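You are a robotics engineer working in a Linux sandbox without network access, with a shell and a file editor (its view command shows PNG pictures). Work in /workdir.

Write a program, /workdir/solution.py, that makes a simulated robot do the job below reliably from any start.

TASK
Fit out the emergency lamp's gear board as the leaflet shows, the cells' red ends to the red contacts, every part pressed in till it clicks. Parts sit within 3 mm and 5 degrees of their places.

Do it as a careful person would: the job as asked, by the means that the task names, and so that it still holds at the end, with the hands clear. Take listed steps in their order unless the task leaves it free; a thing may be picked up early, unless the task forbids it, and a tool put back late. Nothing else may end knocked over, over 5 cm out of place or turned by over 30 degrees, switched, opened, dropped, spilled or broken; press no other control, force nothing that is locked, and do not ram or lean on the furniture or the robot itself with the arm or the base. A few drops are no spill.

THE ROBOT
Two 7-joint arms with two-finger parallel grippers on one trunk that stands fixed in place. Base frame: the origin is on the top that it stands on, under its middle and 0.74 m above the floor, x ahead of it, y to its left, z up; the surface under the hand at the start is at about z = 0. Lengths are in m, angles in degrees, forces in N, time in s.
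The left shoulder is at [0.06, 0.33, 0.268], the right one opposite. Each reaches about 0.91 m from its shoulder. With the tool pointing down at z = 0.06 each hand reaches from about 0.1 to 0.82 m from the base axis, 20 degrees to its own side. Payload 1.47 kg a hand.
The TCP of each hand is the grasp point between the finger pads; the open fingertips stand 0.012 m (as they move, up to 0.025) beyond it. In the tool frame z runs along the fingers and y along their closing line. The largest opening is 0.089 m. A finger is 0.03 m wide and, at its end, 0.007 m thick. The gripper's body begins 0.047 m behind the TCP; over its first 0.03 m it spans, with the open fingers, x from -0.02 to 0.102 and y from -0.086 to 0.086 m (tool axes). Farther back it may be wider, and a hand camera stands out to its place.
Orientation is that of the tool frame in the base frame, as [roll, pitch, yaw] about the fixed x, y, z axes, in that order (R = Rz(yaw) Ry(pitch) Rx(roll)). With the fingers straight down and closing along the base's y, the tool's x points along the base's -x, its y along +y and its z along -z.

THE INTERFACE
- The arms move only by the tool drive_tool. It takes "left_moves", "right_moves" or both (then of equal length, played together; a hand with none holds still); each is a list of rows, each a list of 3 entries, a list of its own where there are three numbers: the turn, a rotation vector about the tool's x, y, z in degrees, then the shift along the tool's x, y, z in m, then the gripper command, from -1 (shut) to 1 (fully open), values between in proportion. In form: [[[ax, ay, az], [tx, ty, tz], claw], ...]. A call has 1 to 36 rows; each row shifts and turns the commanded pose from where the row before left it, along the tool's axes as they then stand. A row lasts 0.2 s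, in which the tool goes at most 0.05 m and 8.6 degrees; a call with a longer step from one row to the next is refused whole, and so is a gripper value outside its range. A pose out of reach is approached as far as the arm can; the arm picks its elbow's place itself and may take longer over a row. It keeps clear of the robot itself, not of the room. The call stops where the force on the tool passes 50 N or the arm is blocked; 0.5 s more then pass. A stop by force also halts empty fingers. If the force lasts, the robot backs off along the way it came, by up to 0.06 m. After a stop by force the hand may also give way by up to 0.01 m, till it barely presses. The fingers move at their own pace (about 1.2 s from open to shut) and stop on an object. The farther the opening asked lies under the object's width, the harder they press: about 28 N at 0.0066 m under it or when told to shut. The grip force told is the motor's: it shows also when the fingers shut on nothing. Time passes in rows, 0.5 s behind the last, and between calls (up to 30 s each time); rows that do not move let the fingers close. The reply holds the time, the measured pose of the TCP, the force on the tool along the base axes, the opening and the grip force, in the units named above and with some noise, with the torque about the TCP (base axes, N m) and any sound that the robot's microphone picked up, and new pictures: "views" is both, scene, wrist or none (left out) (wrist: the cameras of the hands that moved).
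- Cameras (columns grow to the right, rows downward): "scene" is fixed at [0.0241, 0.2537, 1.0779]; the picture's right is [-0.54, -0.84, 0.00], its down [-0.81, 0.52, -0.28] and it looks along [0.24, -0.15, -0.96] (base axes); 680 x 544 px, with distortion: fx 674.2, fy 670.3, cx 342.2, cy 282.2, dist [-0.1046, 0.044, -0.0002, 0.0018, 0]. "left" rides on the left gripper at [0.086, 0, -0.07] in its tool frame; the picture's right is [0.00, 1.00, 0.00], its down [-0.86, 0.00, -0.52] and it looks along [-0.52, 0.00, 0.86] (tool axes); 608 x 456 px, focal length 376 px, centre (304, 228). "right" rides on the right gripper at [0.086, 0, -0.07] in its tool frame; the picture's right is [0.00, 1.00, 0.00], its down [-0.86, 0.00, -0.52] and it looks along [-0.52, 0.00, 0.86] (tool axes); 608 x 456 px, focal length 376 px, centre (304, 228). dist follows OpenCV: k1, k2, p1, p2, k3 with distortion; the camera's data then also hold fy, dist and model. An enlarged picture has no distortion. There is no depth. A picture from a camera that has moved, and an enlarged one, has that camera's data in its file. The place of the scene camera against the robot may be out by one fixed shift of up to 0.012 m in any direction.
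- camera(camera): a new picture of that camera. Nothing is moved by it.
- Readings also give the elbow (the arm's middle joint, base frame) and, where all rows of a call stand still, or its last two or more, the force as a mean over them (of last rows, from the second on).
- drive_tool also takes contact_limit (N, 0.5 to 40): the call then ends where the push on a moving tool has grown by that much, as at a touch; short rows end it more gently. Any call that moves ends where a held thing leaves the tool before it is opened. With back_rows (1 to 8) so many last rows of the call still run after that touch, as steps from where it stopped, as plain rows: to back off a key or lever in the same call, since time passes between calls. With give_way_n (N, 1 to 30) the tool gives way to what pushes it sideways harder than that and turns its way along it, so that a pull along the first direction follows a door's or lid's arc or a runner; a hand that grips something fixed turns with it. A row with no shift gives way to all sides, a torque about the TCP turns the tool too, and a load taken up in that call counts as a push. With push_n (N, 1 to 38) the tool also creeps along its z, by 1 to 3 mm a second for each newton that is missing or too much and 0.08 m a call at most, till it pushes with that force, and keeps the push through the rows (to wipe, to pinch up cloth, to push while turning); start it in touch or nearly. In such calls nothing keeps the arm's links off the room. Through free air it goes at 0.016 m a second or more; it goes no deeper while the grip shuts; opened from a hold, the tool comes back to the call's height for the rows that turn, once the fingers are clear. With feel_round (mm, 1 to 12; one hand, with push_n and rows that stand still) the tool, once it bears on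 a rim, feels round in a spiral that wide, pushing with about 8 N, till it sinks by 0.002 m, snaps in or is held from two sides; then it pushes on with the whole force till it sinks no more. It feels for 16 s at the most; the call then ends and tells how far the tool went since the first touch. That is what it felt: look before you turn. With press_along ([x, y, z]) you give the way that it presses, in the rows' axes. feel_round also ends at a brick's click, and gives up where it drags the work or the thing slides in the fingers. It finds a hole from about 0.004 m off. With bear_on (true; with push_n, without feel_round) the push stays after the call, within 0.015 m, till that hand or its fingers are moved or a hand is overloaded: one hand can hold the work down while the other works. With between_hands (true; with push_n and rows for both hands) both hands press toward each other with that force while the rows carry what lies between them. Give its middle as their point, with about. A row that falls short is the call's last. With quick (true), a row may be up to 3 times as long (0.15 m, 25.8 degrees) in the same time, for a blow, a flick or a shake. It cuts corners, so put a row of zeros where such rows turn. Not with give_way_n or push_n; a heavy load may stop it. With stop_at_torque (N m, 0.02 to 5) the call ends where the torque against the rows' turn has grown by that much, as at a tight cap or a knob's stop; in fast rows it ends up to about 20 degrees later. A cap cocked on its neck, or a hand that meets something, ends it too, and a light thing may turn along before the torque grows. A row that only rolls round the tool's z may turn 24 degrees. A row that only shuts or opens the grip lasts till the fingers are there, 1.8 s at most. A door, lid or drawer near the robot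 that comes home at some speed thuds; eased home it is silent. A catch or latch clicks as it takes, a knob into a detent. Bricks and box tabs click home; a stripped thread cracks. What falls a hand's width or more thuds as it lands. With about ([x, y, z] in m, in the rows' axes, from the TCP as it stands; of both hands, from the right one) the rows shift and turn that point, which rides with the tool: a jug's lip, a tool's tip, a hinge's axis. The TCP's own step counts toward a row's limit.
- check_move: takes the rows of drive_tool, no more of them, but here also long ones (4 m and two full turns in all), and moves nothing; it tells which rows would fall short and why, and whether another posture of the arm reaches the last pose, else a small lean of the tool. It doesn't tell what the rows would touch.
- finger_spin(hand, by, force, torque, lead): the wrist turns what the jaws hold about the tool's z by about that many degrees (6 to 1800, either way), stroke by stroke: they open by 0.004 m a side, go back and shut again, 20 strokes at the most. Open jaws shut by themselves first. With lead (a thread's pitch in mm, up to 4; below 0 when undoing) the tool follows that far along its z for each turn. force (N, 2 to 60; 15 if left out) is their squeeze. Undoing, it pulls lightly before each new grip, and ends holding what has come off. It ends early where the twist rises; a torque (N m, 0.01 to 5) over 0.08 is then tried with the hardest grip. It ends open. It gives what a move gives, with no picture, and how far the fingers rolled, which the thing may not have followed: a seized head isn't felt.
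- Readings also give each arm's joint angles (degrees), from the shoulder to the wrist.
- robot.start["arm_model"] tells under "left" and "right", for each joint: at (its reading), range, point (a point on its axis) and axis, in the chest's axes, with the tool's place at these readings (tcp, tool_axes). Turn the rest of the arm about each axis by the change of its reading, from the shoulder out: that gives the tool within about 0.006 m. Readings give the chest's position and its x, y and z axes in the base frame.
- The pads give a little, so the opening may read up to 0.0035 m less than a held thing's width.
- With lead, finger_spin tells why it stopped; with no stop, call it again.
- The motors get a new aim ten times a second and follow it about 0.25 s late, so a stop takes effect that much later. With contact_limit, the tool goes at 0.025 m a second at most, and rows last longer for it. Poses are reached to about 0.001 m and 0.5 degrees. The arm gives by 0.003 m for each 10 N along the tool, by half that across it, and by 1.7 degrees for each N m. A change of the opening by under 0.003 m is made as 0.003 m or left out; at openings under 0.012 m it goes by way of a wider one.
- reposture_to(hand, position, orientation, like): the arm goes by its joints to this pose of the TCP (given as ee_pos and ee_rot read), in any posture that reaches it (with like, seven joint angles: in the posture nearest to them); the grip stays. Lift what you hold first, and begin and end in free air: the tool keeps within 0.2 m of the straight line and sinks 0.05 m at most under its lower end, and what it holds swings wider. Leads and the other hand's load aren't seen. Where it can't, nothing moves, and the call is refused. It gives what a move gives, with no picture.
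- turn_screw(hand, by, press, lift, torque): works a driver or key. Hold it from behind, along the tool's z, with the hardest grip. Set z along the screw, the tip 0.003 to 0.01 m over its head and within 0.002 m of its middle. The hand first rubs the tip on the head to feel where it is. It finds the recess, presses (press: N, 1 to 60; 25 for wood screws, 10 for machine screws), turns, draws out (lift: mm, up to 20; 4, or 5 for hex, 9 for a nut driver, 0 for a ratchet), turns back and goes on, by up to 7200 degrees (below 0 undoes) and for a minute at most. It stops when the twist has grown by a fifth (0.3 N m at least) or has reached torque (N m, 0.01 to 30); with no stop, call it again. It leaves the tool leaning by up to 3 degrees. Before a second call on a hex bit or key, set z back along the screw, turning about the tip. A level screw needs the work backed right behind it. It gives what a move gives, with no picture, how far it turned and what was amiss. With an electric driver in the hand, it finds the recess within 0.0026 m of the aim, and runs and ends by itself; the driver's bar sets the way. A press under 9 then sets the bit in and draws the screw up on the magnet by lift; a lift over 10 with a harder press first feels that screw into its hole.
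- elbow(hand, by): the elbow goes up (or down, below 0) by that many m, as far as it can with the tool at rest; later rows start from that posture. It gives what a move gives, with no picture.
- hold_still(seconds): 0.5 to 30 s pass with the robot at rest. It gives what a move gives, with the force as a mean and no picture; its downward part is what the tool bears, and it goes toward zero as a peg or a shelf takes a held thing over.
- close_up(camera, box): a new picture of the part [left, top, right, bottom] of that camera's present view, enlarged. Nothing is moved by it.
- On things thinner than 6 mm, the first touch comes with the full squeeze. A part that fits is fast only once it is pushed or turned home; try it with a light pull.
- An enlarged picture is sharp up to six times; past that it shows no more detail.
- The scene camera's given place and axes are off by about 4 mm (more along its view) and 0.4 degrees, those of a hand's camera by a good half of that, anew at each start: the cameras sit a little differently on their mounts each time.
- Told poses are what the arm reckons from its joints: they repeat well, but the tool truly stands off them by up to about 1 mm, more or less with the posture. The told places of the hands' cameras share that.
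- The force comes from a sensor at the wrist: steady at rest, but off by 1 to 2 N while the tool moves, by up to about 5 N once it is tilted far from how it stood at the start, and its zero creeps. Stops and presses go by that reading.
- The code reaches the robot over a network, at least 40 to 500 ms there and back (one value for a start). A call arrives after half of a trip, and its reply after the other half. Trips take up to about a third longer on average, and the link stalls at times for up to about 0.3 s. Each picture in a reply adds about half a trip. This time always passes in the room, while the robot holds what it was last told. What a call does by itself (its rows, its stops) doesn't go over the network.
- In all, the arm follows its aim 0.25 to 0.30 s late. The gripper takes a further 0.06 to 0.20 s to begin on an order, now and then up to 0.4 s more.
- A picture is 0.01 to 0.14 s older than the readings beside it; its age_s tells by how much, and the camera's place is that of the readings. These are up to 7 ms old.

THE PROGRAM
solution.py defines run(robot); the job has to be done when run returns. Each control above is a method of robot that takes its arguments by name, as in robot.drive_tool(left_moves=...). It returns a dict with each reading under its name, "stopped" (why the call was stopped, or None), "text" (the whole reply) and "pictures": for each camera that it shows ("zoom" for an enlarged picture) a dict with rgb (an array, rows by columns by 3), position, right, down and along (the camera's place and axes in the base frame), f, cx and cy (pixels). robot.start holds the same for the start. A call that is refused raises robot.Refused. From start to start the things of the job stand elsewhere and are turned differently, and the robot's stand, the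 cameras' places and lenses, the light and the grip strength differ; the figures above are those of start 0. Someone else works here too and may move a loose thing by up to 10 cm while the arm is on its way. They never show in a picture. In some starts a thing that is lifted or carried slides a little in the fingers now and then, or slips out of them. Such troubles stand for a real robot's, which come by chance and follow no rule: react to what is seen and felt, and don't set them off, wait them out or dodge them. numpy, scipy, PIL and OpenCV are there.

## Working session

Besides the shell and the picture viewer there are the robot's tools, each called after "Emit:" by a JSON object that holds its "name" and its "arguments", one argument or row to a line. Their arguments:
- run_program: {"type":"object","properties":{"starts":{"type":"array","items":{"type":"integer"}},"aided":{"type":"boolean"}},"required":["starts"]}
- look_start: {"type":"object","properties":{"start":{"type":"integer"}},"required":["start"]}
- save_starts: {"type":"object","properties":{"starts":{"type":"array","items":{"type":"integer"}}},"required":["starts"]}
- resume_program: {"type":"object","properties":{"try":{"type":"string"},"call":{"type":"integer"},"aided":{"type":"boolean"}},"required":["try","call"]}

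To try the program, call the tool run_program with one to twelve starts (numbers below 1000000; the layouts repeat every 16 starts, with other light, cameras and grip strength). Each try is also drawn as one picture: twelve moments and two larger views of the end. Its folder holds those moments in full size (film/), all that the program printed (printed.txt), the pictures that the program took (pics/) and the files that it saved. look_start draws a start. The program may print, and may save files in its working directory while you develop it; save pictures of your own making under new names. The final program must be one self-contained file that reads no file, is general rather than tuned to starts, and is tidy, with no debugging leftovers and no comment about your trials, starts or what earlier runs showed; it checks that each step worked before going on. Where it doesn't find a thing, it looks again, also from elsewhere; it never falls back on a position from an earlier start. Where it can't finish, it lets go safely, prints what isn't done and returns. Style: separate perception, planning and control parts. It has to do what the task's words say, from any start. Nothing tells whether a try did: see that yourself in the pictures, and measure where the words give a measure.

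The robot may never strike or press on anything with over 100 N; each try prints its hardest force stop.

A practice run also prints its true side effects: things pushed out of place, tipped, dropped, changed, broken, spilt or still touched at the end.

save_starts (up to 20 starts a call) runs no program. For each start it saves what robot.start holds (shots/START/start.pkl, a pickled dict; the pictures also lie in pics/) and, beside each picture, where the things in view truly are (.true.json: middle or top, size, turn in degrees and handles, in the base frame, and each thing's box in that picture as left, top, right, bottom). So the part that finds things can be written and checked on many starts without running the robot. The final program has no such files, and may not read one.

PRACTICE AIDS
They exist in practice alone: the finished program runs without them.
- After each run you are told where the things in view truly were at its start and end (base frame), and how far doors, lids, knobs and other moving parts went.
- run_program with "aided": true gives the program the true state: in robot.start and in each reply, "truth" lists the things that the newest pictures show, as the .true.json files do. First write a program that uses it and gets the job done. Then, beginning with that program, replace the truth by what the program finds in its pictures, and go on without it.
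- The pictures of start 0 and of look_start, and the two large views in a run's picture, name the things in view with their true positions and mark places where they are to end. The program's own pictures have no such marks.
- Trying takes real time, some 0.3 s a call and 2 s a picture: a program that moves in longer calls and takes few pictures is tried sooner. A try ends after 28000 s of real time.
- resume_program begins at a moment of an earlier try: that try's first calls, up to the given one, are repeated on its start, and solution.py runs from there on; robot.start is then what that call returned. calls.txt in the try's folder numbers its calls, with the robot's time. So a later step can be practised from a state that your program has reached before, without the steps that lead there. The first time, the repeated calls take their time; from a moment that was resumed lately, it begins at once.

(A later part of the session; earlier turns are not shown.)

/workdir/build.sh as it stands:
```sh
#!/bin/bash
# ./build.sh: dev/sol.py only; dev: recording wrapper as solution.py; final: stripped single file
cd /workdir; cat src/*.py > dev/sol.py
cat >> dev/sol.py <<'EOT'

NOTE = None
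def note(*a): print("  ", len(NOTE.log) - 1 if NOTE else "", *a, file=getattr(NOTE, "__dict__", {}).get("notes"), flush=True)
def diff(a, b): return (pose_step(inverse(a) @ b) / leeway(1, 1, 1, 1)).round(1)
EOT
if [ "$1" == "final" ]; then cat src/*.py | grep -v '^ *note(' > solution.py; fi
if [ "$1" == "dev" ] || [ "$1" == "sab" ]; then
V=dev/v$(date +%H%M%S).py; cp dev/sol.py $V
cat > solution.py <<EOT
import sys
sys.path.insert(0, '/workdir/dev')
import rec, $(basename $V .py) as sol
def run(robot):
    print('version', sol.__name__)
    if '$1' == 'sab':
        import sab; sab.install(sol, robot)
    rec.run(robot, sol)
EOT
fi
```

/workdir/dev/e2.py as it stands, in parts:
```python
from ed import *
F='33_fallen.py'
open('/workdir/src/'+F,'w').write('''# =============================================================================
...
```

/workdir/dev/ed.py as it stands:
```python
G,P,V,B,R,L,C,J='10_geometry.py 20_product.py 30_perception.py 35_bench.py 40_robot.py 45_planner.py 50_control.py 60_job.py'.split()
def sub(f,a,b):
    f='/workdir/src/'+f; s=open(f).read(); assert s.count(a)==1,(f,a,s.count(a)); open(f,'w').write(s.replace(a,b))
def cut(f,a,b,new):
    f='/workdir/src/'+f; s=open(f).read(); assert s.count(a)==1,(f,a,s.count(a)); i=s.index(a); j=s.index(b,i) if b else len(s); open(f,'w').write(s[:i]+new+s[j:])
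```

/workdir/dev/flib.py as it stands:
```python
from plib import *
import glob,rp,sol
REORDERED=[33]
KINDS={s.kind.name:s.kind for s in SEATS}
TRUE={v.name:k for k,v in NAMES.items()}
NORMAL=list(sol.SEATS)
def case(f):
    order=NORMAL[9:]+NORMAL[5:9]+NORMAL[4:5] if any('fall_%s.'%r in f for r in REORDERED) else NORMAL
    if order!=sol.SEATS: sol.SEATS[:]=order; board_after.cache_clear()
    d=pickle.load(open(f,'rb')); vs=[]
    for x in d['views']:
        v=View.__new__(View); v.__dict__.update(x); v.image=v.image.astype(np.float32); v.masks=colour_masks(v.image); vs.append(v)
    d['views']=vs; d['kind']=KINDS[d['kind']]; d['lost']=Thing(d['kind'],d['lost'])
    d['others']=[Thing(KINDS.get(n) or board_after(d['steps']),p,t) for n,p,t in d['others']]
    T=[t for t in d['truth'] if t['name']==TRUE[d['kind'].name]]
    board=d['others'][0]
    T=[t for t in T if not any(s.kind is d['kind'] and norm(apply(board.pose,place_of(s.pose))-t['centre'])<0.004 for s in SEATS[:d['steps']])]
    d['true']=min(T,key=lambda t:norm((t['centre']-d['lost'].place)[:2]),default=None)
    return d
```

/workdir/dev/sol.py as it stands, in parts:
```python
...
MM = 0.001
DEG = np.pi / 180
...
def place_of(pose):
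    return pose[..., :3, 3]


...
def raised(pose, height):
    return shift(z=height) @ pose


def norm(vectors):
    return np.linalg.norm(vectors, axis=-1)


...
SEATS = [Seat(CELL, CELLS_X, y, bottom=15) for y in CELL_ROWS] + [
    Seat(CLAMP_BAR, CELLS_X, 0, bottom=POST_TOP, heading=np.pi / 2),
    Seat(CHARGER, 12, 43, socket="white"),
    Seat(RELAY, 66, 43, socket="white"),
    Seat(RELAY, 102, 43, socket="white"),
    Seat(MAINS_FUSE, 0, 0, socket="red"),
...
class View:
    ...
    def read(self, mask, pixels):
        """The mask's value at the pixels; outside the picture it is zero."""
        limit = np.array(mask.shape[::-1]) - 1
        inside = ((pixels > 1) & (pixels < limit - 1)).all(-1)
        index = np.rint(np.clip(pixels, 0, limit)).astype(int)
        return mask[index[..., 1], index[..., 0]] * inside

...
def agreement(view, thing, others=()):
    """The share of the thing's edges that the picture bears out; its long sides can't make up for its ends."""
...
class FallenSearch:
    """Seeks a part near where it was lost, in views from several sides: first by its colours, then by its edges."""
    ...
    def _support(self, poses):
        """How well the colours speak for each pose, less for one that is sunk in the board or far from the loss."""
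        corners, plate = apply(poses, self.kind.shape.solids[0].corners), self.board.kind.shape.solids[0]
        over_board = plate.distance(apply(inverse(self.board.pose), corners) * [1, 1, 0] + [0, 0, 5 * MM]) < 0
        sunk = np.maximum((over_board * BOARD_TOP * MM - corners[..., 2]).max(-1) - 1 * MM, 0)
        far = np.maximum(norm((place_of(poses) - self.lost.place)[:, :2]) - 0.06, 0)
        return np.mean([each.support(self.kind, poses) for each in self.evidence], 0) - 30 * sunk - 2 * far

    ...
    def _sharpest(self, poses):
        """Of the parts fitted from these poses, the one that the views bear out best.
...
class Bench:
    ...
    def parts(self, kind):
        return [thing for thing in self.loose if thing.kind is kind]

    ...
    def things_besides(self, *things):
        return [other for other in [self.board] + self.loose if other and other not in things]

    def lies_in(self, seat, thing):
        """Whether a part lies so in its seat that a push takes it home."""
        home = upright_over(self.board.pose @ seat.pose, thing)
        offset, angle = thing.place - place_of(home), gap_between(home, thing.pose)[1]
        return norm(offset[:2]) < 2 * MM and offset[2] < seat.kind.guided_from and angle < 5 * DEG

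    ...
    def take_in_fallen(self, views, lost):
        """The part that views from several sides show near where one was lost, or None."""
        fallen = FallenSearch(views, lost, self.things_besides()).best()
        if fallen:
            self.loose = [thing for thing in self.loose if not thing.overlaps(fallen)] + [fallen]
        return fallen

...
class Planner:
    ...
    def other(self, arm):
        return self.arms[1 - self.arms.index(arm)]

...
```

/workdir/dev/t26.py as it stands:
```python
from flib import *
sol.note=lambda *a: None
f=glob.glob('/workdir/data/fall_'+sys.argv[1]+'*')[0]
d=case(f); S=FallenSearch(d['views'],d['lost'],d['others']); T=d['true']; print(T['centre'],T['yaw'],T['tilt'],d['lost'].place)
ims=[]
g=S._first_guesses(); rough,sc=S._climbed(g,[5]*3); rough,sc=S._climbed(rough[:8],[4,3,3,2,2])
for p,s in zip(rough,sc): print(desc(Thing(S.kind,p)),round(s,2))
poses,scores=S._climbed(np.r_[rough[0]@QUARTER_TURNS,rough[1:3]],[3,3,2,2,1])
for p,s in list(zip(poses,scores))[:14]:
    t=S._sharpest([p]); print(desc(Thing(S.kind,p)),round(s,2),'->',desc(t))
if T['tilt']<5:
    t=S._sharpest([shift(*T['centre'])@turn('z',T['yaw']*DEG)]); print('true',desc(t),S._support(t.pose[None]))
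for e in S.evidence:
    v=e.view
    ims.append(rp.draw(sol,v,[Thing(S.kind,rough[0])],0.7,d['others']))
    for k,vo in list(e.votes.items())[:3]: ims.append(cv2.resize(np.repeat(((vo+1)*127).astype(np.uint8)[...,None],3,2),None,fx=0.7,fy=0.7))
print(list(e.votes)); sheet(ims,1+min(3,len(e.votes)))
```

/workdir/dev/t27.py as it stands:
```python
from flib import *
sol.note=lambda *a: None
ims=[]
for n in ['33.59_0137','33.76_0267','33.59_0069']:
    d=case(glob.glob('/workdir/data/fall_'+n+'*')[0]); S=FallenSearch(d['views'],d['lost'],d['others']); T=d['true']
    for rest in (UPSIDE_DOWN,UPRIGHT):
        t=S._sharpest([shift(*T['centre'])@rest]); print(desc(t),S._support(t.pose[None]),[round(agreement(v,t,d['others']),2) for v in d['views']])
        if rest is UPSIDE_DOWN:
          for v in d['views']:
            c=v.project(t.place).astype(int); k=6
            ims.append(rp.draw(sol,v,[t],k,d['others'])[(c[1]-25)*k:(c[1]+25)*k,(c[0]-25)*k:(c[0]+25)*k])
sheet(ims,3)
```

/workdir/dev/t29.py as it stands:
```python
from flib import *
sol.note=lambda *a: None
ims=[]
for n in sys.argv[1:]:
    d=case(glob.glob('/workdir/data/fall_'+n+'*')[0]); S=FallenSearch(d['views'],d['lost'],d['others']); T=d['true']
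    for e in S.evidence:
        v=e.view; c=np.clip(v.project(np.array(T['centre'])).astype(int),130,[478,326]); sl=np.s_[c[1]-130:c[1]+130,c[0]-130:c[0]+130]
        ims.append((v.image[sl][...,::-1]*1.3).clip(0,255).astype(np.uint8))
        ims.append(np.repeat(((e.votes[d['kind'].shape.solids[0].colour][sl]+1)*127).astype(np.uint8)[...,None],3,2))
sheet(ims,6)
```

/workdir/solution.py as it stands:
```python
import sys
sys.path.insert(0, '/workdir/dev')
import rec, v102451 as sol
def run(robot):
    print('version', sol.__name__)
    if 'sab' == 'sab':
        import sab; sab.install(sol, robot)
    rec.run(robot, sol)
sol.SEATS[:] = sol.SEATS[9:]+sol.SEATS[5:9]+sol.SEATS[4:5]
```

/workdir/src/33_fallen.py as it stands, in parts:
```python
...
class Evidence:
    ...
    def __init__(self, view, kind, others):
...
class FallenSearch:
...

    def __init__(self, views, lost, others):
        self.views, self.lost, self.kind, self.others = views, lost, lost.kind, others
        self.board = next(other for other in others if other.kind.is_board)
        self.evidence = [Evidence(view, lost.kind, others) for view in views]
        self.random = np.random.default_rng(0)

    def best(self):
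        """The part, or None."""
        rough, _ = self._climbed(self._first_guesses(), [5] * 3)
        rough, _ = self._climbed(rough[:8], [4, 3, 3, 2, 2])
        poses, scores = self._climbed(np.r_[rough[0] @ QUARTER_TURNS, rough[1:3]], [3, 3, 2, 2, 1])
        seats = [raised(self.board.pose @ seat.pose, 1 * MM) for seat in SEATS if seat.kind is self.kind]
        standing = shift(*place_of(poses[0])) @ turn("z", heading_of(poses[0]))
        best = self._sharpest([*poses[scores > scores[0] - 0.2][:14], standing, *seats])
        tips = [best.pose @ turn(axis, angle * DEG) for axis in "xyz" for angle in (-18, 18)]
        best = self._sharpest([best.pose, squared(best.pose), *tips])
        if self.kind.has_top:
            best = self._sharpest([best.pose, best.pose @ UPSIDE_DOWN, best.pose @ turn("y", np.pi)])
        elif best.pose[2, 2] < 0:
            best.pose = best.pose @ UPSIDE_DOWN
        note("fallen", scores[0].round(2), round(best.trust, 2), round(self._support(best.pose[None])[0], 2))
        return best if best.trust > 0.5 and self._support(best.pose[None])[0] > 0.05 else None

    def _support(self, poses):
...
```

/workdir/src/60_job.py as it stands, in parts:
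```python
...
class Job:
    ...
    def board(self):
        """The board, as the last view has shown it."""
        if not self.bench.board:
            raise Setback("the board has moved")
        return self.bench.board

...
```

```bash
cd /workdir; for d in runs/036_start*; do s=${d##*start}; for f in $d/fall_*.pkl; do [ -f $f ] && cp $f data/fall_36.${s}_${f##*fall_}; done; done; sed -i 's/REORDERED=\[33\]/REORDERED=[33,36]/' dev/flib.py; ./build.sh; cd dev; time python t28.py 36 | cut -c1-200; df -h /workdir | tail -1
```

```text
36.37_0374 mains fu 0.05 0.87 0.05 true (([258., -61.,  24.]), -99.0, 0) lost [258. -62.  73.] got None BAD
36.37_0414 mains fu 0.0 0.31 -0.08 true (([258., -61.,  24.]), -99.0, 0) lost [455. 309.  16.] got None BAD
36.37_0446 mains fu -0.02 0.3 -0.18 true (([258., -61.,  24.]), -99.0, 0) lost [425.  44.  16.] got None BAD
36.37_0535 mains fu -0.01 0.45 -0.1 true (([258., -61.,  24.]), -99.0, 0) lost [425.  44.  16.] got None BAD
36.37_0552 mains fu 0.04 0.5 0.02 true (([258., -61.,  24.]), -99.0, 0) lost [236. 144.  15.] got None BAD
36.37_0642 mains fu 0.05 0.46 -0.23 true (([258., -61.,  24.]), -99.0, 0) lost [236. 144.  15.] got None BAD
36.37_0721 mains fu -0.02 0.88 0.04 true (([258., -61.,  24.]), -99.0, 0) lost [266.  -2.  -0.] got None BAD
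36.37_0805 mains fu -0.0 0.92 0.04 true (([258., -61.,  24.]), -99.0, 0) lost [ 249. -121.    0.] got None BAD
36.37_0823 mains fu 0.06 0.52 -0.1 true (([258., -61.,  24.]), -99.0, 0) lost [239. 146.  15.] got None BAD
36.37_0873 mains fu 0.06 0.52 -0.04 true (([258., -61.,  24.]), -99.0, 0) lost [237. 123.  14.] got None BAD
36.38_0266 relay 0.38 0.56 0.31 true (([324., -41.,  15.]), -161.0, 124) lost [353.  22.  74.] got (([  4.6, -20.3,  10.4]), 144, 73) BAD
36.38_0274 relay 0.16 0.51 0.04 true (([324., -41.,  15.]), -161.0, 124) lost [329. -61.  25.] got None BAD
36.38_0290 relay 0.16 0.51 0.12 true (([324., -41.,  15.]), -161.0, 124) lost [326. -46.  20.] got (([ 10.5, -16. ,   1.3]), 57, 115) BAD
36.38_0309 relay 0.15 0.6 0.03 true (([324., -41.,  15.]), -161.0, 124) lost [335. -58.  21.] got None BAD
36.38_0328 relay 0.05 0.38 -0.02 true (([324., -41.,  15.]), -161.0, 124) lost [ 258. -193.   20.] got None BAD
36.38_0346 relay 0.04 0.42 -0.0 true (([324., -41.,  15.]), -161.0, 124) lost [ 269. -225.   12.] got None BAD
36.38_0364 relay 0.04 0.32 -0.07 true (([324., -41.,  15.]), -161.0, 124) lost [ 258. -214.   13.] got None BAD
36.38_0402 relay 0.04 0.4 0.02 true (([324., -41.,  15.]), -161.0, 124) lost [ 285. -172.   16.] got None BAD
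36.38_0431 relay 0.16 0.55 0.12 true (([324., -41.,  15.]), -161.0, 124) lost [326. -51.  19.] got (([  6.2, -18.3,   6.3]), 21, 122) BAD
36.38_0460 relay 0.32 0.67 0.05 true (([442., -16.,  15.]), 119.0, 180) lost [426. -24.  33.] got (([-88. , -51.5,   1.8]), 55, 83) BAD
36.38_0468 relay 0.03 0.75 -0.01 true (([442., -16.,  15.]), 119.0, 180) lost [354. -67.  17.] got None BAD
36.42_0298 narrow t 0.48 0.5 0.38 true (([142., 148.,   8.]), -17.0, 90) lost [231.  63.  69.] got None BAD
36.42_0535 mains fu 0.13 0.72 0.11 true (([ 80., -14.,   7.]), -4.0, 90) lost [ 80. -14.   8.] got (([0.1, 0.3, 3.2]), -5, 91) BAD
36.42_0652 battery  0.1 0.83 0.02 true (([197.,  43.,  24.]), -85.0, 0) lost [197.  43.  46.] got None BAD
36.45_0381 mains fu 0.06 0.84 0.02 true (([297.,  40.,  24.]), -78.0, 0) lost [298.  40.  38.] got None BAD
36.45_0464 mains fu 0.06 0.88 0.06 true (([297.,  40.,  24.]), -78.0, 0) lost [298.  40.  38.] got (([-1.2,  0.5,  0.9]), -78, 8) BAD
36.47_0374 mains fu 0.07 0.95 -0.01 true (([199., 157.,  24.]), 7.0, 0) lost [198. 157.  42.] got None BAD
36.47_0453 mains fu 0.05 0.81 0.04 true (([199., 157.,  24.]), 7.0, 0) lost [198. 157.  42.] got None BAD
36.47_0660 battery  -0.06 0.29 -0.09 true (([400.,  62.,   7.]), 178.0, 90) lost [400.  74.  24.] got None BAD
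29 bad of 90 mean time 4.2
/dev/vda        252G  7.8G   74G  10% /
real	3m27.786s
user	6m29.741s
sys	0m3.680s
```

```bash
cd /workdir/dev; cat > t32.py <<'EOF'
import os; os.environ['OMP_NUM_THREADS']='1'; os.environ['OPENBLAS_NUM_THREADS']='1'
from flib import *
from multiprocessing import Pool
cv2.setNumThreads(1)
def one(f):
    sol.note=lambda *a: None
    d=case(f); T=d['true']; seat=sol.SEATS[d['steps']]
    if seat.kind is not d['kind']: return None
    s=FallenSearch(d['views'],d['lost'],d['others'])
    pose=raised(s.board.pose@seat.pose,1*MM)
    r=s._sharpest([pose])
    tr=[round(agreement(v,r,s.others),2) for v in s.views]
    e=norm(np.array(T['centre'])-place_of(pose)) if T else 1
    return (d['kind'].name, e<0.003, round(r.trust,2), tr, round(s._support(r.pose[None])[0],2), round(norm(r.place-place_of(pose))*1000,1), round(e*1000), f[19:-4])
if __name__=='__main__':
    fs=sorted(glob.glob('/workdir/data/fall_*'))
    R=[r for r in Pool(2).map(one,fs,4) if r]
    for r in sorted(R):
        if r[1] or r[2]>0.5: print(*r)
    print(len(R))
EOF
time python t32.py | sed 's/np.float64//g'
```

```text
battery fuse False 0.51 [(0.61), (0.4), (0.32)] -0.42 4.6 33 36.38_0997
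battery fuse False 0.52 [(0.58), (0.46), (0.37)] -0.46 4.0 33 36.47_0588
battery fuse False 0.53 [(0.53), (0.54), (0.42)] -0.36 10.8 93 36.45_0502
battery fuse False 0.54 [(0.59), (0.49), (0.24)] -0.39 8.9 57 33.50_0732
battery fuse False 0.55 [(0.62), (0.49), (0.27)] -0.39 4.2 33 36.47_0596
battery fuse False 0.57 [(0.46), (0.52), (0.63)] -0.44 10.4 38 36.47_0614
battery fuse False 0.62 [(0.31), (0.61), (0.63)] -0.39 6.8 33 36.38_0722
battery fuse True 0.82 [(0.88), (0.77), (0.73)] 0.02 0.2 0 36.42_0652
battery fuse True 0.86 [(0.87), (0.84), (0.72)] 0.11 0.3 0 36.42_0740
button cap True 1.0 [(1.0), (1.0), (0.95)] 0.61 0.4 0 36.45_0054
button cap True 1.0 [(1.0), (1.0), (0.98)] 0.61 0.6 1 33.40_0039
button cap True 1.0 [(1.0), (1.0), (1.0)] 0.56 0.3 1 36.38_0064
button cap True 1.0 [(1.0), (1.0), (1.0)] 0.6 0.3 0 36.37_0040
button cap True 1.0 [(1.0), (1.0), (1.0)] 0.61 1.2 1 33.68_0081
cell False 0.95 [(0.94), (0.95), (0.94)] 0.99 5.1 5 26.0_0224
cell False 0.95 [(0.94), (0.95), (0.95)] 0.97 5.6 5 26.0_0181
cell False 0.96 [(0.96), (0.91), (0.96)] 1.01 3.9 4 26.6_0194
cell False 0.97 [(0.94), (0.95), (0.99)] 1.01 3.9 4 26.6_0213
cell False 0.97 [(0.97), (0.89), (0.97)] 0.98 5.2 5 26.0_0203
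cell False 0.97 [(0.98), (0.95), (0.94)] 0.98 6.3 6 32.21_0038
cell False 0.98 [(0.91), (0.98), (0.97)] 0.98 4.4 5 26.6_0134
cell False 0.98 [(0.97), (0.92), (0.99)] 1.01 4.3 5 26.6_0176
cell False 0.98 [(0.99), (0.97), (0.92)] 0.98 4.1 5 26.6_0154
cell False 0.99 [(0.99), (0.95), (0.99)] 0.97 4.4 5 26.0_0157
charger module False 0.57 [(0.58), (0.55), (0.56)] 0.14 5.1 13 33.46_0621
charger module True 0.94 [(0.92), (0.92), (0.96)] 0.45 0.6 0 26.6_0655
charger module True 0.96 [(0.93), (0.87), (0.99)] 0.44 2.0 1 26.8_0278
charger module True 0.99 [(0.99), (0.92), (1.0)] 0.49 0.5 1 26.13_0348
mains fuse False 0.53 [(0.57), (0.34), (0.5)] -0.42 6.4 28 33.46_0441
mains fuse True 0.0 [0.0, 0.0, 0.0] -0.72 0.0 1 36.37_0414
mains fuse True 0.0 [0.0, 0.0, 0.0] -0.3 0.0 0 36.37_0823
mains fuse True 0.0 [0.0, 0.0, 0.0] -0.29 0.0 1 36.37_0552
mains fuse True 0.35 [(0.7), 0.0, 0.0] -0.24 0.5 1 36.37_0873
mains fuse True 0.47 [0.0, (0.94), 0.0] -0.16 0.5 1 36.37_0535
mains fuse True 0.48 [0.0, (0.96), 0.0] -0.3 0.5 1 36.37_0642
mains fuse True 0.49 [0.0, (0.97), 0.0] -0.24 0.7 1 36.37_0446
mains fuse True 0.75 [(0.76), (0.74), (0.67)] 0.02 1.4 1 36.45_0464
mains fuse True 0.79 [(0.8), (0.79), (0.72)] 0.05 1.4 1 36.47_0453
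mains fuse True 0.81 [(0.63), (0.8), (0.83)] -0.03 1.2 1 36.45_0381
mains fuse True 0.83 [(0.88), (0.73), (0.78)] 0.05 0.5 1 36.47_0374
mains fuse True 0.84 [(0.8), (0.82), (0.86)] 0.0 0.9 1 36.37_0805
mains fuse True 0.85 [(0.78), (0.88), (0.83)] -0.0 1.0 0 36.37_0374
mains fuse True 0.87 [(0.87), (0.86), (0.87)] 0.03 1.5 1 36.37_0721
mains fuse True 0.93 [(0.87), (0.77), (1.0)] 0.1 0.4 1 36.47_0538
medium terminal block True 0.0 [0.0, 0.0, 0.0] -0.68 0.0 0 33.33_0241
medium terminal block True 0.96 [(0.92), (1.0), (0.89)] 0.58 0.9 1 33.33_0374
medium terminal block True 0.96 [(0.99), (0.78), (0.93)] 0.64 0.6 1 36.37_0088
medium terminal block True 0.97 [(0.9), (0.99), (0.96)] 0.64 0.5 1 33.40_0094
medium terminal block True 0.97 [(0.95), (1.0), (0.94)] 0.65 0.4 1 33.33_0138
medium terminal block True 0.99 [(0.98), (0.99), (0.99)] 0.61 0.3 0 36.38_0113
medium terminal block True 1.0 [(0.99), (0.91), (1.0)] 0.64 0.5 0 33.43_0181
narrow terminal block True 1.0 [(0.99), (0.94), (1.0)] 0.59 0.5 1 36.38_0188
relay False 0.53 [(0.43), (0.42), (0.63)] -0.78 1.2 32 33.40_0576
relay False 0.53 [(0.51), (0.46), (0.55)] -0.61 1.7 97 36.38_0468
relay False 0.55 [(0.46), (0.42), (0.65)] -0.46 1.8 23 36.41_0304
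relay False 0.55 [(0.52), (0.53), (0.58)] -0.52 4.3 31 33.40_0471
relay False 0.56 [(0.4), (0.46), (0.67)] -0.65 0.9 81 33.39_0556
relay False 0.57 [(0.6), (0.47), (0.53)] -0.55 2.1 79 36.59_0319
relay False 0.58 [(0.59), (0.58), (0.43)] -0.52 1.4 51 33.50_0511
relay False 0.59 [(0.67), (0.36), (0.5)] -0.53 2.3 61 33.43_0329
relay False 0.61 [(0.53), (0.58), (0.64)] -0.75 3.5 64 36.38_0274
relay False 0.61 [(0.54), (0.65), (0.58)] -0.67 4.5 64 36.38_0290
relay False 0.61 [(0.62), (0.55), (0.61)] -0.55 4.9 52 36.59_0430
relay False 0.61 [(0.76), (0.4), (0.47)] -0.56 4.1 61 36.42_0443
relay False 0.62 [(0.52), (0.66), (0.58)] -0.53 1.6 42 33.68_0460
relay False 0.62 [(0.59), (0.65), (0.52)] -0.65 4.2 64 36.38_0431
relay False 0.62 [(0.72), (0.42), (0.53)] -0.51 1.6 24 33.76_1066
relay False 0.63 [(0.57), (0.58), (0.68)] -0.51 4.3 60 33.46_0359
relay False 0.63 [(0.61), (0.52), (0.65)] -0.69 5.5 65 36.38_0309
relay False 0.63 [(0.63), (0.64), (0.41)] -0.51 3.5 61 36.42_0434
relay False 0.64 [(0.64), (0.45), (0.64)] -0.55 2.2 64 36.38_0266
relay False 0.65 [(0.66), (0.58), (0.63)] -0.51 2.8 29 36.45_0267
relay False 0.79 [(0.68), 0.0, (0.89)] -0.65 0.6 204 36.38_0536
relay True 0.98 [(0.98), (0.99), (0.97)] 0.56 0.5 1 32.15_0318
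relay True 0.99 [(0.99), (0.99), (0.99)] 0.56 0.5 0 36.37_0296
relay True 0.99 [(0.99), (1.0), (0.95)] 0.53 0.2 1 33.43_0414
relay True 0.99 [(1.0), (0.98), (0.97)] 0.56 0.2 1 36.38_0227
relay True 1.0 [(0.99), (0.98), (1.0)] 0.57 0.4 1 36.41_0367
relay True 1.0 [(0.99), (1.0), (1.0)] 0.55 0.5 1 36.59_0473
relay True 1.0 [(1.0), (1.0), (0.98)] 0.57 0.5 1 33.40_0430
relay True 1.0 [(1.0), (1.0), (1.0)] 0.57 0.5 1 33.68_0420
wide terminal block True 0.94 [(0.91), (0.97), (0.91)] 0.64 0.5 1 36.45_0143
234
real	1m28.443s
user	2m44.511s
sys	0m4.687s
```

```bash
cd /workdir/dev; cat t21.py; python t21.py 36.38_0266 36.47_0660 36.38_0722 -s; ls ../pics | head
```

```text
from flib import *
sol.note=lambda *a: print('     ',*a,end=' ')
ims=[]; show='-s' in sys.argv
for f in sorted(sum([glob.glob('/workdir/data/fall_'+a+'*') for a in sys.argv[1:] if a!='-s'],[])):
    d=case(f); t0=time.time(); r=FallenSearch(d['views'],d['lost'],d['others']).best(); T=d['true']
    e=(r.place-T['centre'])*1000 if r and T else np.zeros(3)
    print(f[19:-4],d['kind'].name[:8],'true',T and ((np.array(T['centre'])*1000).round(),T['yaw'],T['tilt']),'got',r and (e.round(1),round(heading_of(r.pose)/DEG),round(tilt_of(r.pose)/DEG)),round(time.time()-t0,1),'BAD' if not r or norm(e)>2.5 or d['kind'] is not CELL and abs(tilt_of(r.pose)/DEG-T['tilt'])>6 else '')
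    if show:
        for v in d['views']:
            c=np.clip(v.project(np.array(T['centre']) if T else d['lost'].place).astype(int),90,[518,366])
            ims.append(rp.draw(sol,v,[r] if r else [],1.5,d['others'])[int(c[1]*1.5)-135:int(c[1]*1.5)+135,int(c[0]*1.5)-135:int(c[0]*1.5)+135])
if show: sheet(ims,6)
      fallen 0.38 0.56 0.31 36.38_0266 relay true (array([324., -41.,  15.]), -161.0, 124) got (array([  4.6, -20.3,  10.4]), 144, 73) 4.4 BAD
      fallen 0.98 0.96 0.98 36.38_0722 battery  true (array([303., 104.,  18.]), -170.0, 90) got (array([ 0.7, -0.7, -0.1]), -170, 92) 4.0 
      fallen -0.06 0.29 -0.09 36.47_0660 battery  true (array([400.,  62.,   7.]), 178.0, 90) got None 2.8 BAD
a.png
b.png
c.png
d.png
l23.0.png
l23.2.png
l23.3.png
l23.4.png
l23.5.png
l23.7.png
```

View /workdir/pics/a.png

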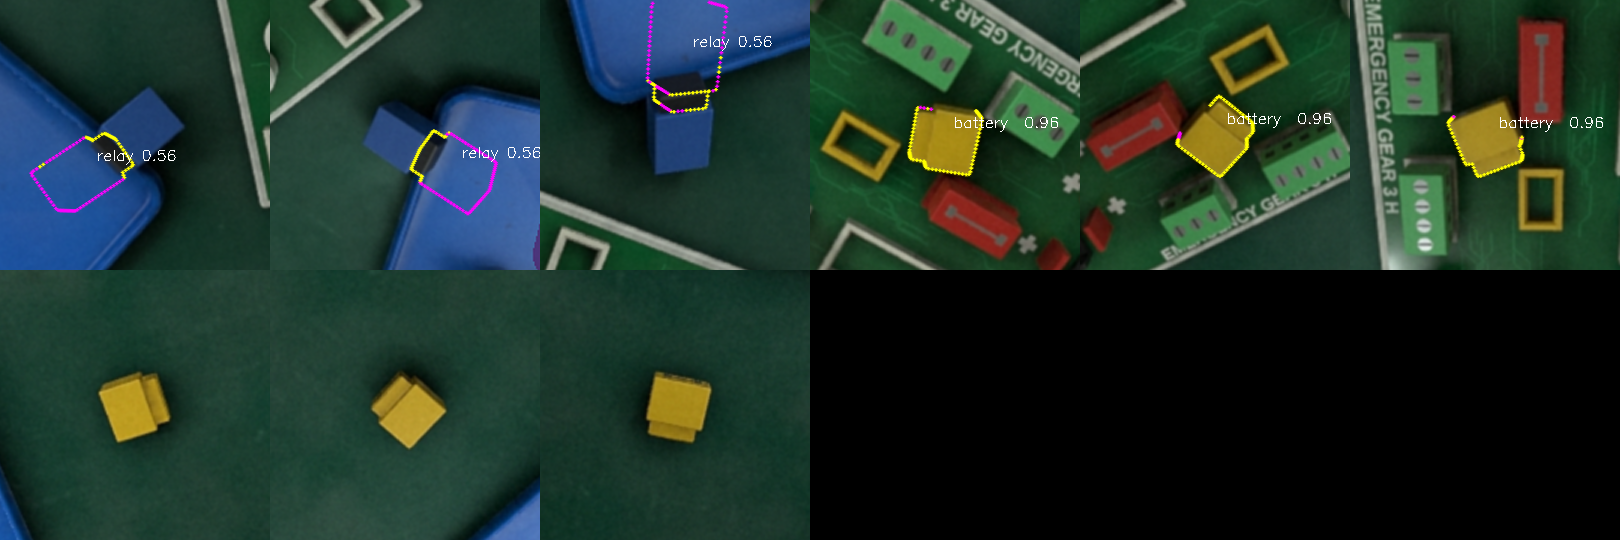

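```bash
cd /workdir/dev; cat > _e.py <<'EOF'
from ed import *
F='33_fallen.py'
sub(F, '''    def __init__(self, views, lost, others):
        self.views, self.lost, self.kind, self.others = views, lost, lost.kind, others
        self.board = next(other for other in others if other.kind.is_board)
''', '''    def __init__(self, views, lost, others, empty_seats):
        self.views, self.lost, self.kind, self.others = views, lost, lost.kind, others
        self.board = next(other for other in others if other.kind.is_board)
        self.in_seats = [raised(self.board.pose @ seat.pose, 1 * MM) for seat in empty_seats if seat.kind is self.kind]
''')
sub(F, '''        seats = [raised(self.board.pose @ seat.pose, 1 * MM) for seat in SEATS if seat.kind is self.kind]
''', '')
sub(F, "standing, *seats])", "standing, *self.in_seats])")
sub(F, '''        return best if best.trust > 0.5 and self._support(best.pose[None])[0] > 0.05 else None
''', '''        # In a socket of its own colour a part adds no colour to the picture.
        in_seat = any(norm(best.place - place_of(pose)) < 3 * MM for pose in self.in_seats)
        return best if best.trust > 0.5 and self._support(best.pose[None])[0] > (-0.15 if in_seat else 0.05) else None
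''')
sub(B, '''        fallen = FallenSearch(views, lost, self.things_besides()).best()
''', '''        tipped = [thing for thing in self.parts(lost.kind) if not thing.stands_upright]
        fallen = FallenSearch(views, lost, self.things_besides(*tipped), SEATS[self.steps_done:]).best()
''')
EOF
python _e.py; cd ..; ./build.sh; grep -n "FallenSearch" dev/*.py | grep -v "^dev/sol" | cut -c1-160
```

```text
dev/_e.py:19:sub(B, '''        fallen = FallenSearch(views, lost, self.things_besides()).best()
dev/_e.py:21:        fallen = FallenSearch(views, lost, self.things_besides(*tipped), SEATS[self.steps_done:]).best()
dev/e2.py:48:class FallenSearch:
dev/e2.py:114:sub(B,"locate_fallen(views, lost.kind, lost.place, self.things_besides())","FallenSearch(views, lost, self.things_besides()).best()")
dev/rec.py:22:    old=sol.FallenSearch
dev/rec.py:35:    sol.FallenSearch=Saving
dev/t21.py:5:    d=case(f); t0=time.time(); r=FallenSearch(d['views'],d['lost'],d['others']).best(); T=d['true']
dev/t22.py:5:    d=case(f); S=FallenSearch(d['views'],d['lost'],d['others']); T=d['true']
dev/t26.py:4:d=case(f); S=FallenSearch(d['views'],d['lost'],d['others']); T=d['true']; print(T['centre'],T['yaw'],T['tilt'],d['lost'].place)
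dev/t27.py:5:    d=case(glob.glob('/workdir/data/fall_'+n+'*')[0]); S=FallenSearch(d['views'],d['lost'],d['others']); T=d['true']
dev/t28.py:7:    d=case(f); t0=time.time(); r=FallenSearch(d['views'],d['lost'],d['others']).best(); T=d['true']
dev/t29.py:5:    d=case(glob.glob('/workdir/data/fall_'+n+'*')[0]); S=FallenSearch(d['views'],d['lost'],d['others']); T=d['true']
dev/t31.py:17:        r=FallenSearch(d['views'],d['lost'],d['others']).best(); pickle.dump(r and (r.pose,r.trust),open(c,'wb'))
dev/t32.py:9:    s=FallenSearch(d['views'],d['lost'],d['others'])
dev/v055422.py:930:class FallenSearch:
dev/v055422.py:1186:        fallen = FallenSearch(views, lost, self.things_besides()).best()
dev/v071328.py:930:class FallenSearch:
dev/v071328.py:1186:        fallen = FallenSearch(views, lost, self.things_besides()).best()
dev/v071933.py:930:class FallenSearch:
dev/v071933.py:1186:        fallen = FallenSearch(views, lost, self.things_besides()).best()
dev/v075202.py:934:class FallenSearch:
dev/v075202.py:1190:        fallen = FallenSearch(views, lost, self.things_besides()).best()
dev/v092438.py:935:class FallenSearch:
dev/v092438.py:1199:        fallen = FallenSearch(views, lost, self.things_besides()).best()
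dev/v102451.py:947:class FallenSearch:
dev/v102451.py:1215:        fallen = FallenSearch(views, lost, self.things_besides()).best()
dev/vexp.py:930:class FallenSearch:
dev/vexp.py:1186:        fallen = FallenSearch(views, lost, self.things_besides()).best()
```

```bash
cd /workdir/dev; sed -i "s/FallenSearch(d\['views'\],d\['lost'\],d\['others'\])/FallenSearch(d['views'],d['lost'],d['others'],sol.SEATS[d['steps']:])/" t21.py t22.py t26.py t27.py t28.py t29.py t31.py t32.py; sed -n 15,45p rec.py; python - <<'EOF'
import re
s=open('/workdir/dev/flib.py').read()
s=s.replace("    T=[t for t in d['truth'] if t['name']==TRUE","    d['others']=[t for t in d['others'] if t.kind is not d['kind'] or t.stands_upright]\n    T=[t for t in d['truth'] if t['name']==TRUE",1)
open('/workdir/dev/flib.py','w').write(s)
EOF
```

```text
def run(robot,sol,cap=1100):
    R=Rec(robot); R.cap=cap; R.notes=open('notes.txt','w'); sol.NOTE=R; t0=time.time(); c0=time.process_time()
    import builtins; said=[]
    def say(*a,**k):
        if 'file' in k: return builtins.print(*a,**k)
        builtins.print(*a,file=R.notes,flush=True); said.append(' '.join(map(str,a)))
    sol.print=say
    old=sol.FallenSearch
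    class Saving(old):
        def __init__(s,views,lost,others,*a):
            out=[]
            for v in views:
                d=dict(v.__dict__); d['image']=d['image'].astype(np.float16); del d['masks']; out.append(d)
            n=len(R.log)-1; T={}
            for e in R.log[-8:]:
                if isinstance(e[2],dict) and e[2].get('truth'): T=e[2]['truth']
            board=[t for t in others if t.kind.is_board]
            steps=sum('is home' in x for x in said)
            pickle.dump(dict(views=out,kind=lost.kind.name,steps=steps,lost=lost.pose,others=[(t.kind.name,t.pose,t.trust) for t in others],truth=T),open(f'fall_{n:04d}.pkl','wb'))
            old.__init__(s,views,lost,others,*a)
    sol.FallenSearch=Saving
    try: sol.run(R)
    except End: say('CAPPED')
    finally:
        pickle.dump(R.log,open('rec.pkl','wb')); print('calls',len(R.log),'real',round(time.time()-t0),'cpu',round(time.process_time()-c0),'home',sum('is home' in x for x in said))
        print(' | '.join(x.replace('Setback with the ','') for x in said if 'is home' not in x)[:700])
def folder(n):
    n=str(n).split('.'); return glob.glob(f'/workdir/runs/{int(n[0]):03d}_start'+(n[1] if len(n)>1 else '*'))[0]
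def picfile(n,i,log,k):
    if i==0: return f'{folder(n)}/pics/000_{k}.png'
    files=sorted(glob.glob(folder(n)+'/pics/*.png'),key=lambda f:int(f.split('/')[-1].split('_')[0]))[3:]
```

```bash
cd /workdir/dev; time python t28.py 36 | cut -c1-200
```

```text
36.37_0374 mains fu 0.05 0.87 0.05 true (([258., -61.,  24.]), -99.0, 0) lost [258. -62.  73.] got (([-2.1,  0.1, -0. ]), 81, 8) BAD
36.37_0414 mains fu 0.0 0.31 -0.08 true (([258., -61.,  24.]), -99.0, 0) lost [455. 309.  16.] got None BAD
36.37_0446 mains fu -0.02 0.3 -0.18 true (([258., -61.,  24.]), -99.0, 0) lost [425.  44.  16.] got None BAD
36.37_0535 mains fu -0.01 0.45 -0.1 true (([258., -61.,  24.]), -99.0, 0) lost [425.  44.  16.] got None BAD
36.37_0552 mains fu 0.04 0.5 0.02 true (([258., -61.,  24.]), -99.0, 0) lost [236. 144.  15.] got None BAD
36.37_0642 mains fu 0.05 0.46 -0.23 true (([258., -61.,  24.]), -99.0, 0) lost [236. 144.  15.] got None BAD
36.37_0721 mains fu -0.02 0.88 0.04 true (([258., -61.,  24.]), -99.0, 0) lost [266.  -2.  -0.] got (([ 0.6, -1.1, -0.7]), 81, 8) BAD
36.37_0805 mains fu -0.0 0.92 0.04 true (([258., -61.,  24.]), -99.0, 0) lost [ 249. -121.    0.] got (([-2.1,  0.1,  0.1]), 81, 8) BAD
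36.37_0823 mains fu 0.06 0.52 -0.1 true (([258., -61.,  24.]), -99.0, 0) lost [239. 146.  15.] got None BAD
36.37_0873 mains fu 0.06 0.52 -0.04 true (([258., -61.,  24.]), -99.0, 0) lost [237. 123.  14.] got None BAD
36.38_0266 relay 0.38 0.56 0.31 true (([324., -41.,  15.]), -161.0, 124) lost [353.  22.  74.] got (([  4.6, -20.3,  10.4]), 144, 73) BAD
36.38_0274 relay 0.16 0.51 0.04 true (([324., -41.,  15.]), -161.0, 124) lost [329. -61.  25.] got None BAD
36.38_0290 relay 0.16 0.51 0.12 true (([324., -41.,  15.]), -161.0, 124) lost [326. -46.  20.] got (([ 10.5, -16. ,   1.3]), 57, 115) BAD
36.38_0309 relay 0.15 0.6 0.03 true (([324., -41.,  15.]), -161.0, 124) lost [335. -58.  21.] got None BAD
36.38_0328 relay 0.05 0.38 -0.02 true (([324., -41.,  15.]), -161.0, 124) lost [ 258. -193.   20.] got None BAD
36.38_0346 relay 0.04 0.42 -0.0 true (([324., -41.,  15.]), -161.0, 124) lost [ 269. -225.   12.] got None BAD
36.38_0364 relay 0.04 0.32 -0.07 true (([324., -41.,  15.]), -161.0, 124) lost [ 258. -214.   13.] got None BAD
36.38_0402 relay 0.04 0.4 0.02 true (([324., -41.,  15.]), -161.0, 124) lost [ 285. -172.   16.] got None BAD
36.38_0431 relay 0.16 0.55 0.12 true (([324., -41.,  15.]), -161.0, 124) lost [326. -51.  19.] got (([  6.2, -18.3,   6.3]), 21, 122) BAD
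36.42_0298 narrow t 0.48 0.5 0.38 true (([142., 148.,   8.]), -17.0, 90) lost [231.  63.  69.] got None BAD
36.42_0535 mains fu 0.13 0.72 0.11 true (([ 80., -14.,   7.]), -4.0, 90) lost [ 80. -14.   8.] got (([0.1, 0.3, 3.2]), -5, 91) BAD
36.45_0381 mains fu 0.06 0.84 0.02 true (([297.,  40.,  24.]), -78.0, 0) lost [298.  40.  38.] got (([-1.4,  0.4,  0.5]), -78, 10) BAD
36.45_0464 mains fu 0.06 0.88 0.06 true (([297.,  40.,  24.]), -78.0, 0) lost [298.  40.  38.] got (([-1.2,  0.5,  0.9]), -78, 8) BAD
36.47_0374 mains fu 0.07 0.95 -0.01 true (([199., 157.,  24.]), 7.0, 0) lost [198. 157.  42.] got (([-0.6,  2.3,  0.6]), -173, 13) BAD
24 bad of 90 mean time 4.2
real	3m23.850s
user	6m23.814s
sys	0m3.273s
```

```bash
cd /workdir; ./build.sh dev; cat solution.py; cat build.sh
```

```text
import sys
sys.path.insert(0, '/workdir/dev')
import rec, v113306 as sol
def run(robot):
    print('version', sol.__name__)
    if 'dev' == 'sab':
        import sab; sab.install(sol, robot)
    rec.run(robot, sol)
#!/bin/bash
# ./build.sh: dev/sol.py only; dev: recording wrapper as solution.py; final: stripped single file
cd /workdir; cat src/*.py > dev/sol.py
cat >> dev/sol.py <<'EOT'

NOTE = None
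def note(*a): print("  ", len(NOTE.log) - 1 if NOTE else "", *a, file=getattr(NOTE, "__dict__", {}).get("notes"), flush=True)
def diff(a, b): return (pose_step(inverse(a) @ b) / leeway(1, 1, 1, 1)).round(1)
EOT
if [ "$1" == "final" ]; then cat src/*.py | grep -v '^ *note(' > solution.py; fi
if [ "$1" == "dev" ] || [ "$1" == "sab" ]; then
V=dev/v$(date +%H%M%S).py; cp dev/sol.py $V
cat > solution.py <<EOT
import sys
sys.path.insert(0, '/workdir/dev')
import rec, $(basename $V .py) as sol
def run(robot):
    print('version', sol.__name__)
    if '$1' == 'sab':
        import sab; sab.install(sol, robot)
    rec.run(robot, sol)
EOT
fi
```

```bash
cd /workdir/dev; cat > _e.py <<'EOF'
from ed import *
sub(B, "norm(offset[:2]) < 2 * MM and offset[2] < seat.kind.guided_from and angle < 5 * DEG", "norm(offset[:2]) < 3 * MM and offset[2] < seat.kind.guided_from and angle < 15 * DEG")
EOF
python _e.py; cd ..; cat src/20_product.py; ./build.sh dev
```

```text
# =============================================================================
# The product: the parts, the board, and the leaflet's steps
# =============================================================================

COLOURS = {
    "purple": (135, 80, 180), "red": (205, 45, 40), "orange": (230, 120, 40), "yellow": (225, 180, 35),
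    "blue": (40, 85, 175), "mint": (95, 190, 110), "green": (35, 100, 50),
    "white": (200, 198, 185), "grey": (160, 160, 152), "black": (40, 40, 42),
}
# How far a drop in brightness, besides a change of tint, tells that a piece of this colour ends.
DARKENING = {"white": 0.06, "grey": 0.4, "black": -0.15}
TRAY_COLOUR = "blue"

# Measures of the product, in millimetres.
PRINT, TRAY_FLOOR, BOARD_TOP, POST_TOP = 0.05, 4.0, 11.0, 33.8
CELLS_X, CELL_ROWS, POSTS_Y, BUTTON_X = -75, (31, -31, 0), (-55, 55), 97

UPRIGHT, ON_SIDE, ON_END, UPSIDE_DOWN = np.eye(4), turn("x", np.pi / 2), turn("y", np.pi / 2), turn("x", np.pi)


class Shape:
    """A rigid thing made of convex pieces, with samples of its edges and its coloured faces."""

    def __init__(self, solids, spacing=1.5 * MM):
        self.solids = solids
        self.bodies = [solid for solid in solids if not solid.is_print]
        self.corners = np.vstack([solid.corners for solid in self.bodies])
        self.size = np.ptp(self.corners, axis=0)
        self.radius = norm(self.corners).max()

        edges = [solid.edges(spacing) for solid in solids]
        self.edges = np.vstack(edges)
        self.edge_outward = unit(unit(self.edges[:, 2:]).sum(1))
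        self.edge_owner = np.repeat(np.arange(len(solids)), [len(rows) for rows in edges])
        self.edge_colours = np.array([solid.colour for solid in solids])[self.edge_owner]
        self.edge_breadths = np.array([solid.breadth for solid in solids])[self.edge_owner]
        self.edge_print_normals = np.array([solid.print_normal for solid in solids])[self.edge_owner]
        self.edge_shades = unit([COLOURS[colour] for colour in self.edge_colours])
        self.edge_darkenings = np.array([DARKENING.get(colour, 0.0) for colour in self.edge_colours])

        # Fine print shows its colour only from close by.
        spots = [self._open_spots(solid, 2 * spacing) for solid in solids]
        owner = np.repeat(np.arange(len(solids)), [len(rows) for rows in spots])
        bold = np.array([not solid.is_print or solid.breadth > 6 * MM for solid in solids])[owner]
        self.close_spots, self.close_colours = np.vstack(spots), np.array([solid.colour for solid in solids])[owner]
        self.spots, self.spot_colours = self.close_spots[bold], self.close_colours[bold]
        self.spot_area = (2 * spacing) ** 2

    def _open_spots(self, solid, spacing):
        """Spots of a piece that no other piece covers."""
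        spots = solid.spots(spacing)
        for other in self.solids:
            if other is not solid:
                spots = spots[other.distance(spots[:, 0] + 1.1 * MM * solid.is_print * spots[:, 1]) > 0.7 * MM]
        return spots

    def distance(self, points):
        return np.min([solid.distance(points) for solid in self.bodies], 0)


@dataclass(eq=False)
class Kind:
    """A sort of part. Its frame lies in its middle, with z up as it sits on the board."""
    name: str
    shape: Shape
    seeds: tuple                     # the colours by which it is first noticed
    rests: tuple = (UPRIGHT, ON_SIDE, ON_END, UPSIDE_DOWN)  # the ways of lying in which one view can tell it
    alike: np.ndarray = field(default_factory=lambda: turn("z", circle(2)))  # turns that leave it looking the same
    round_about: int = None          # the axis of a round part
    has_top: bool = True             # or else it is the same upside down
    floor: float = 0.0               # the height of what it usually lies on
    grip_height: float = 10 * MM     # of the fingertips over its bottom
    lead_in: float = 6 * MM          # how high over its seat it may first meet the board
    guided_from: float = 2.8 * MM    # from this height down it can only go home
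    let_go_at: float = 0.0           # how high over its seat the fingers have to leave it
    is_board: bool = False


def plug_in(name, size, colour, prints, seeds, foot_colour=None, **traits):
    """A body on a narrower plug foot; the prints are given with the top at height zero."""
    length, width, height = size
    body = block(0, 0, length, width, 6 - height / 2, height / 2, colour, bevel=0.55)
    foot = block(0, 0, length - 4, width - 4, -height / 2, 6.5 - height / 2, foot_colour or colour, bevel=0.5)
    prints = [solid.moved(shift(z=height / 2 * MM)) for solid in prints]
    return Kind(name, Shape([body, foot] + prints), seeds, floor=TRAY_FLOOR * MM, **traits)


def disc(x, z, diameter, colour):
    return turned(x, 0, [(z - PRINT, diameter), (z + PRINT, diameter)], colour, facets=12)


def fuse(name, length, colour):
    ends = [block(side * (length / 2 - 5), 0, 3.1, 4.1, 0, PRINT, "grey") for side in (-1, 1)]
    return plug_in(name, (length, 14, 23), colour, ends + [block(0, 0, length - 13, 1.2, 0, PRINT, "grey")], (colour,))


def terminal_block(name, poles):
    places = (np.arange(poles) - (poles - 1) / 2) * 7.5
    screws = [disc(x, 0, 5.4, "grey") for x in places]
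    holes = [block(x, side * 8, 4, 2 * PRINT, -11.4, -6.4, "black") for x in places for side in (-1, 1)]
    return plug_in(f"{name} terminal block", (7.5 * poles + 1.5, 16, 22), "mint", screws + holes, ("mint",))


CELL = Kind("cell",
            Shape([turned(0, 0, [(-32.6, 17), (-32, 18.3), (21, 18.3)], "purple").moved(ON_END),
                   turned(0, 0, [(21, 18.3), (31, 18.3), (31.7, 16.8)], "red").moved(ON_END)]),
            ("purple", "red"), rests=(UPRIGHT,), alike=UPRIGHT[None], round_about=0, has_top=False,
            grip_height=5.5 * MM, lead_in=14 * MM, guided_from=8.5 * MM, let_go_at=5.5 * MM)
CLAMP_BAR = Kind("clamp bar",
                 Shape([block(0, 0, 128, 16, -4.5, 4.5, "orange")]
                       + [disc(x, z, 7.1, "black") for x in POSTS_Y for z in (-4.5, 4.5)], spacing=2 * MM),
                 ("orange",), rests=(UPRIGHT, ON_SIDE), has_top=False,
                 grip_height=2.5 * MM, lead_in=9.5 * MM, guided_from=5 * MM)
CHARGER = plug_in("charger module", (52, 24, 30), "black",
                  [block(x, 0, 1.8, 18.1, 0, PRINT, "grey") for x in range(-20, 21, 4)], ("grey",), rests=(UPRIGHT,))
RELAY = plug_in("relay", (20, 17, 30), "blue", [block(0, 0, 11.2, 8.2, 0, PRINT, "grey")],
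                ("grey", "blue"), foot_colour="black")
MAINS_FUSE, BATTERY_FUSE = fuse("mains fuse", 32, "red"), fuse("battery fuse", 22, "yellow")
BUTTON_CAP = Kind("button cap",
                  Shape([turned(0, 0, [(-7, 16), (5.3, 16), (6.8, 13)], "white"), disc(0, -7, 7, "black")]),
                  ("white",), rests=(UPRIGHT, ON_SIDE, UPSIDE_DOWN), alike=turn("z", circle(12)), round_about=2,
                  grip_height=2.5 * MM, lead_in=8 * MM, guided_from=4.5 * MM)
NARROW_BLOCK = terminal_block("narrow", 2)
MEDIUM_BLOCK = terminal_block("medium", 3)
WIDE_BLOCK = terminal_block("wide", 4)


@dataclass(eq=False)
class Seat:
    """A part's place in the board's frame, whose x runs from the cells toward the test button."""
    kind: Kind
    x: float
    y: float
    bottom: float = BOARD_TOP
    heading: float = 0.0
    socket: str = None

    @property
    def pose(self):
        height = self.bottom * MM + self.kind.shape.size[2] / 2
        return shift(self.x * MM, self.y * MM, height) @ turn("z", self.heading)


# The leaflet's steps in their order. A cell's red end is its +x end, and so it meets the red contact.
SEATS = [Seat(CELL, CELLS_X, y, bottom=15) for y in CELL_ROWS] + [
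    Seat(CLAMP_BAR, CELLS_X, 0, bottom=POST_TOP, heading=np.pi / 2),
    Seat(CHARGER, 12, 43, socket="white"),
    Seat(RELAY, 66, 43, socket="white"),
    Seat(RELAY, 102, 43, socket="white"),
    Seat(MAINS_FUSE, 0, 0, socket="red"),
    Seat(BATTERY_FUSE, 50, 0, socket="yellow"),
    Seat(BUTTON_CAP, BUTTON_X, 0, bottom=17),
    Seat(MEDIUM_BLOCK, 2, -43, socket="white"),
    Seat(WIDE_BLOCK, 51, -43, socket="white"),
    Seat(NARROW_BLOCK, 97, -43, socket="white"),
]


def board_solids():
    """The bare board: plate, circuit board, sockets, cell contacts and clips, posts, and the button."""
    solids = [block(0, 0, 244, 136, 1.2, 9.4, "white", bevel=1), block(0, 0, 236, 128, 9.4, BOARD_TOP, "green")]
    for seat in SEATS:
        if seat.socket:
            length, width = seat.kind.shape.size[:2] / MM + 3
            solids.append(block(seat.x, seat.y, length, width, BOARD_TOP, 17.1, seat.socket))
    for y in CELL_ROWS:
        solids += [block(CELLS_X + side * 35.4, y, 3.7, 12, BOARD_TOP, 29, colour)
                   for side, colour in ((1, "red"), (-1, "black"))]
        for x in (CELLS_X - 20, CELLS_X + 20):
            solids.append(block(x, y, 5.9, 24.6, BOARD_TOP, 15.2, "black"))
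            solids += [block(x, y + side * 10.9, 5.9, 2.8, 15.2, 24.2, "black") for side in (-1, 1)]
    for y in POSTS_Y:
        solids.append(turned(CELLS_X, y, [(BOARD_TOP, 11.2), (POST_TOP, 11.2)], "white", facets=16))
        solids.append(turned(CELLS_X, y, [(POST_TOP, 6.3), (41.7, 6.3), (42.9, 3.9)], "white", facets=12))
    solids.append(block(BUTTON_X, 0, 11.8, 11.8, BOARD_TOP, 16.8, "black"))
    solids.append(turned(BUTTON_X, 0, [(16.8, 6.2), (24, 6.2), (25, 4.2)], "white", facets=12))
    return solids


@lru_cache(maxsize=2)
def board_after(steps):
    """The board with the parts of so many steps on it."""
    parts = [solid.moved(seat.pose) for seat in SEATS[:steps] for solid in seat.kind.shape.solids]
    return Kind("gear board", Shape(board_solids() + parts, spacing=2.5 * MM), ("yellow",), rests=(UPRIGHT,),
                is_board=True)


# The leaflet leans back on its prop; its frame lies at the middle of its front edge.
LEAFLET_HALF_WIDTH, LEAFLET_SLOPE = 0.21, unit([0.13, 0, 0.265])
LEAFLET = Solid([[x, side * LEAFLET_HALF_WIDTH, z]
                 for x, z in ((0, 0), (0.193, 0), (0.193, 0.265), (0.13, 0.265)) for side in (-1, 1)])
```

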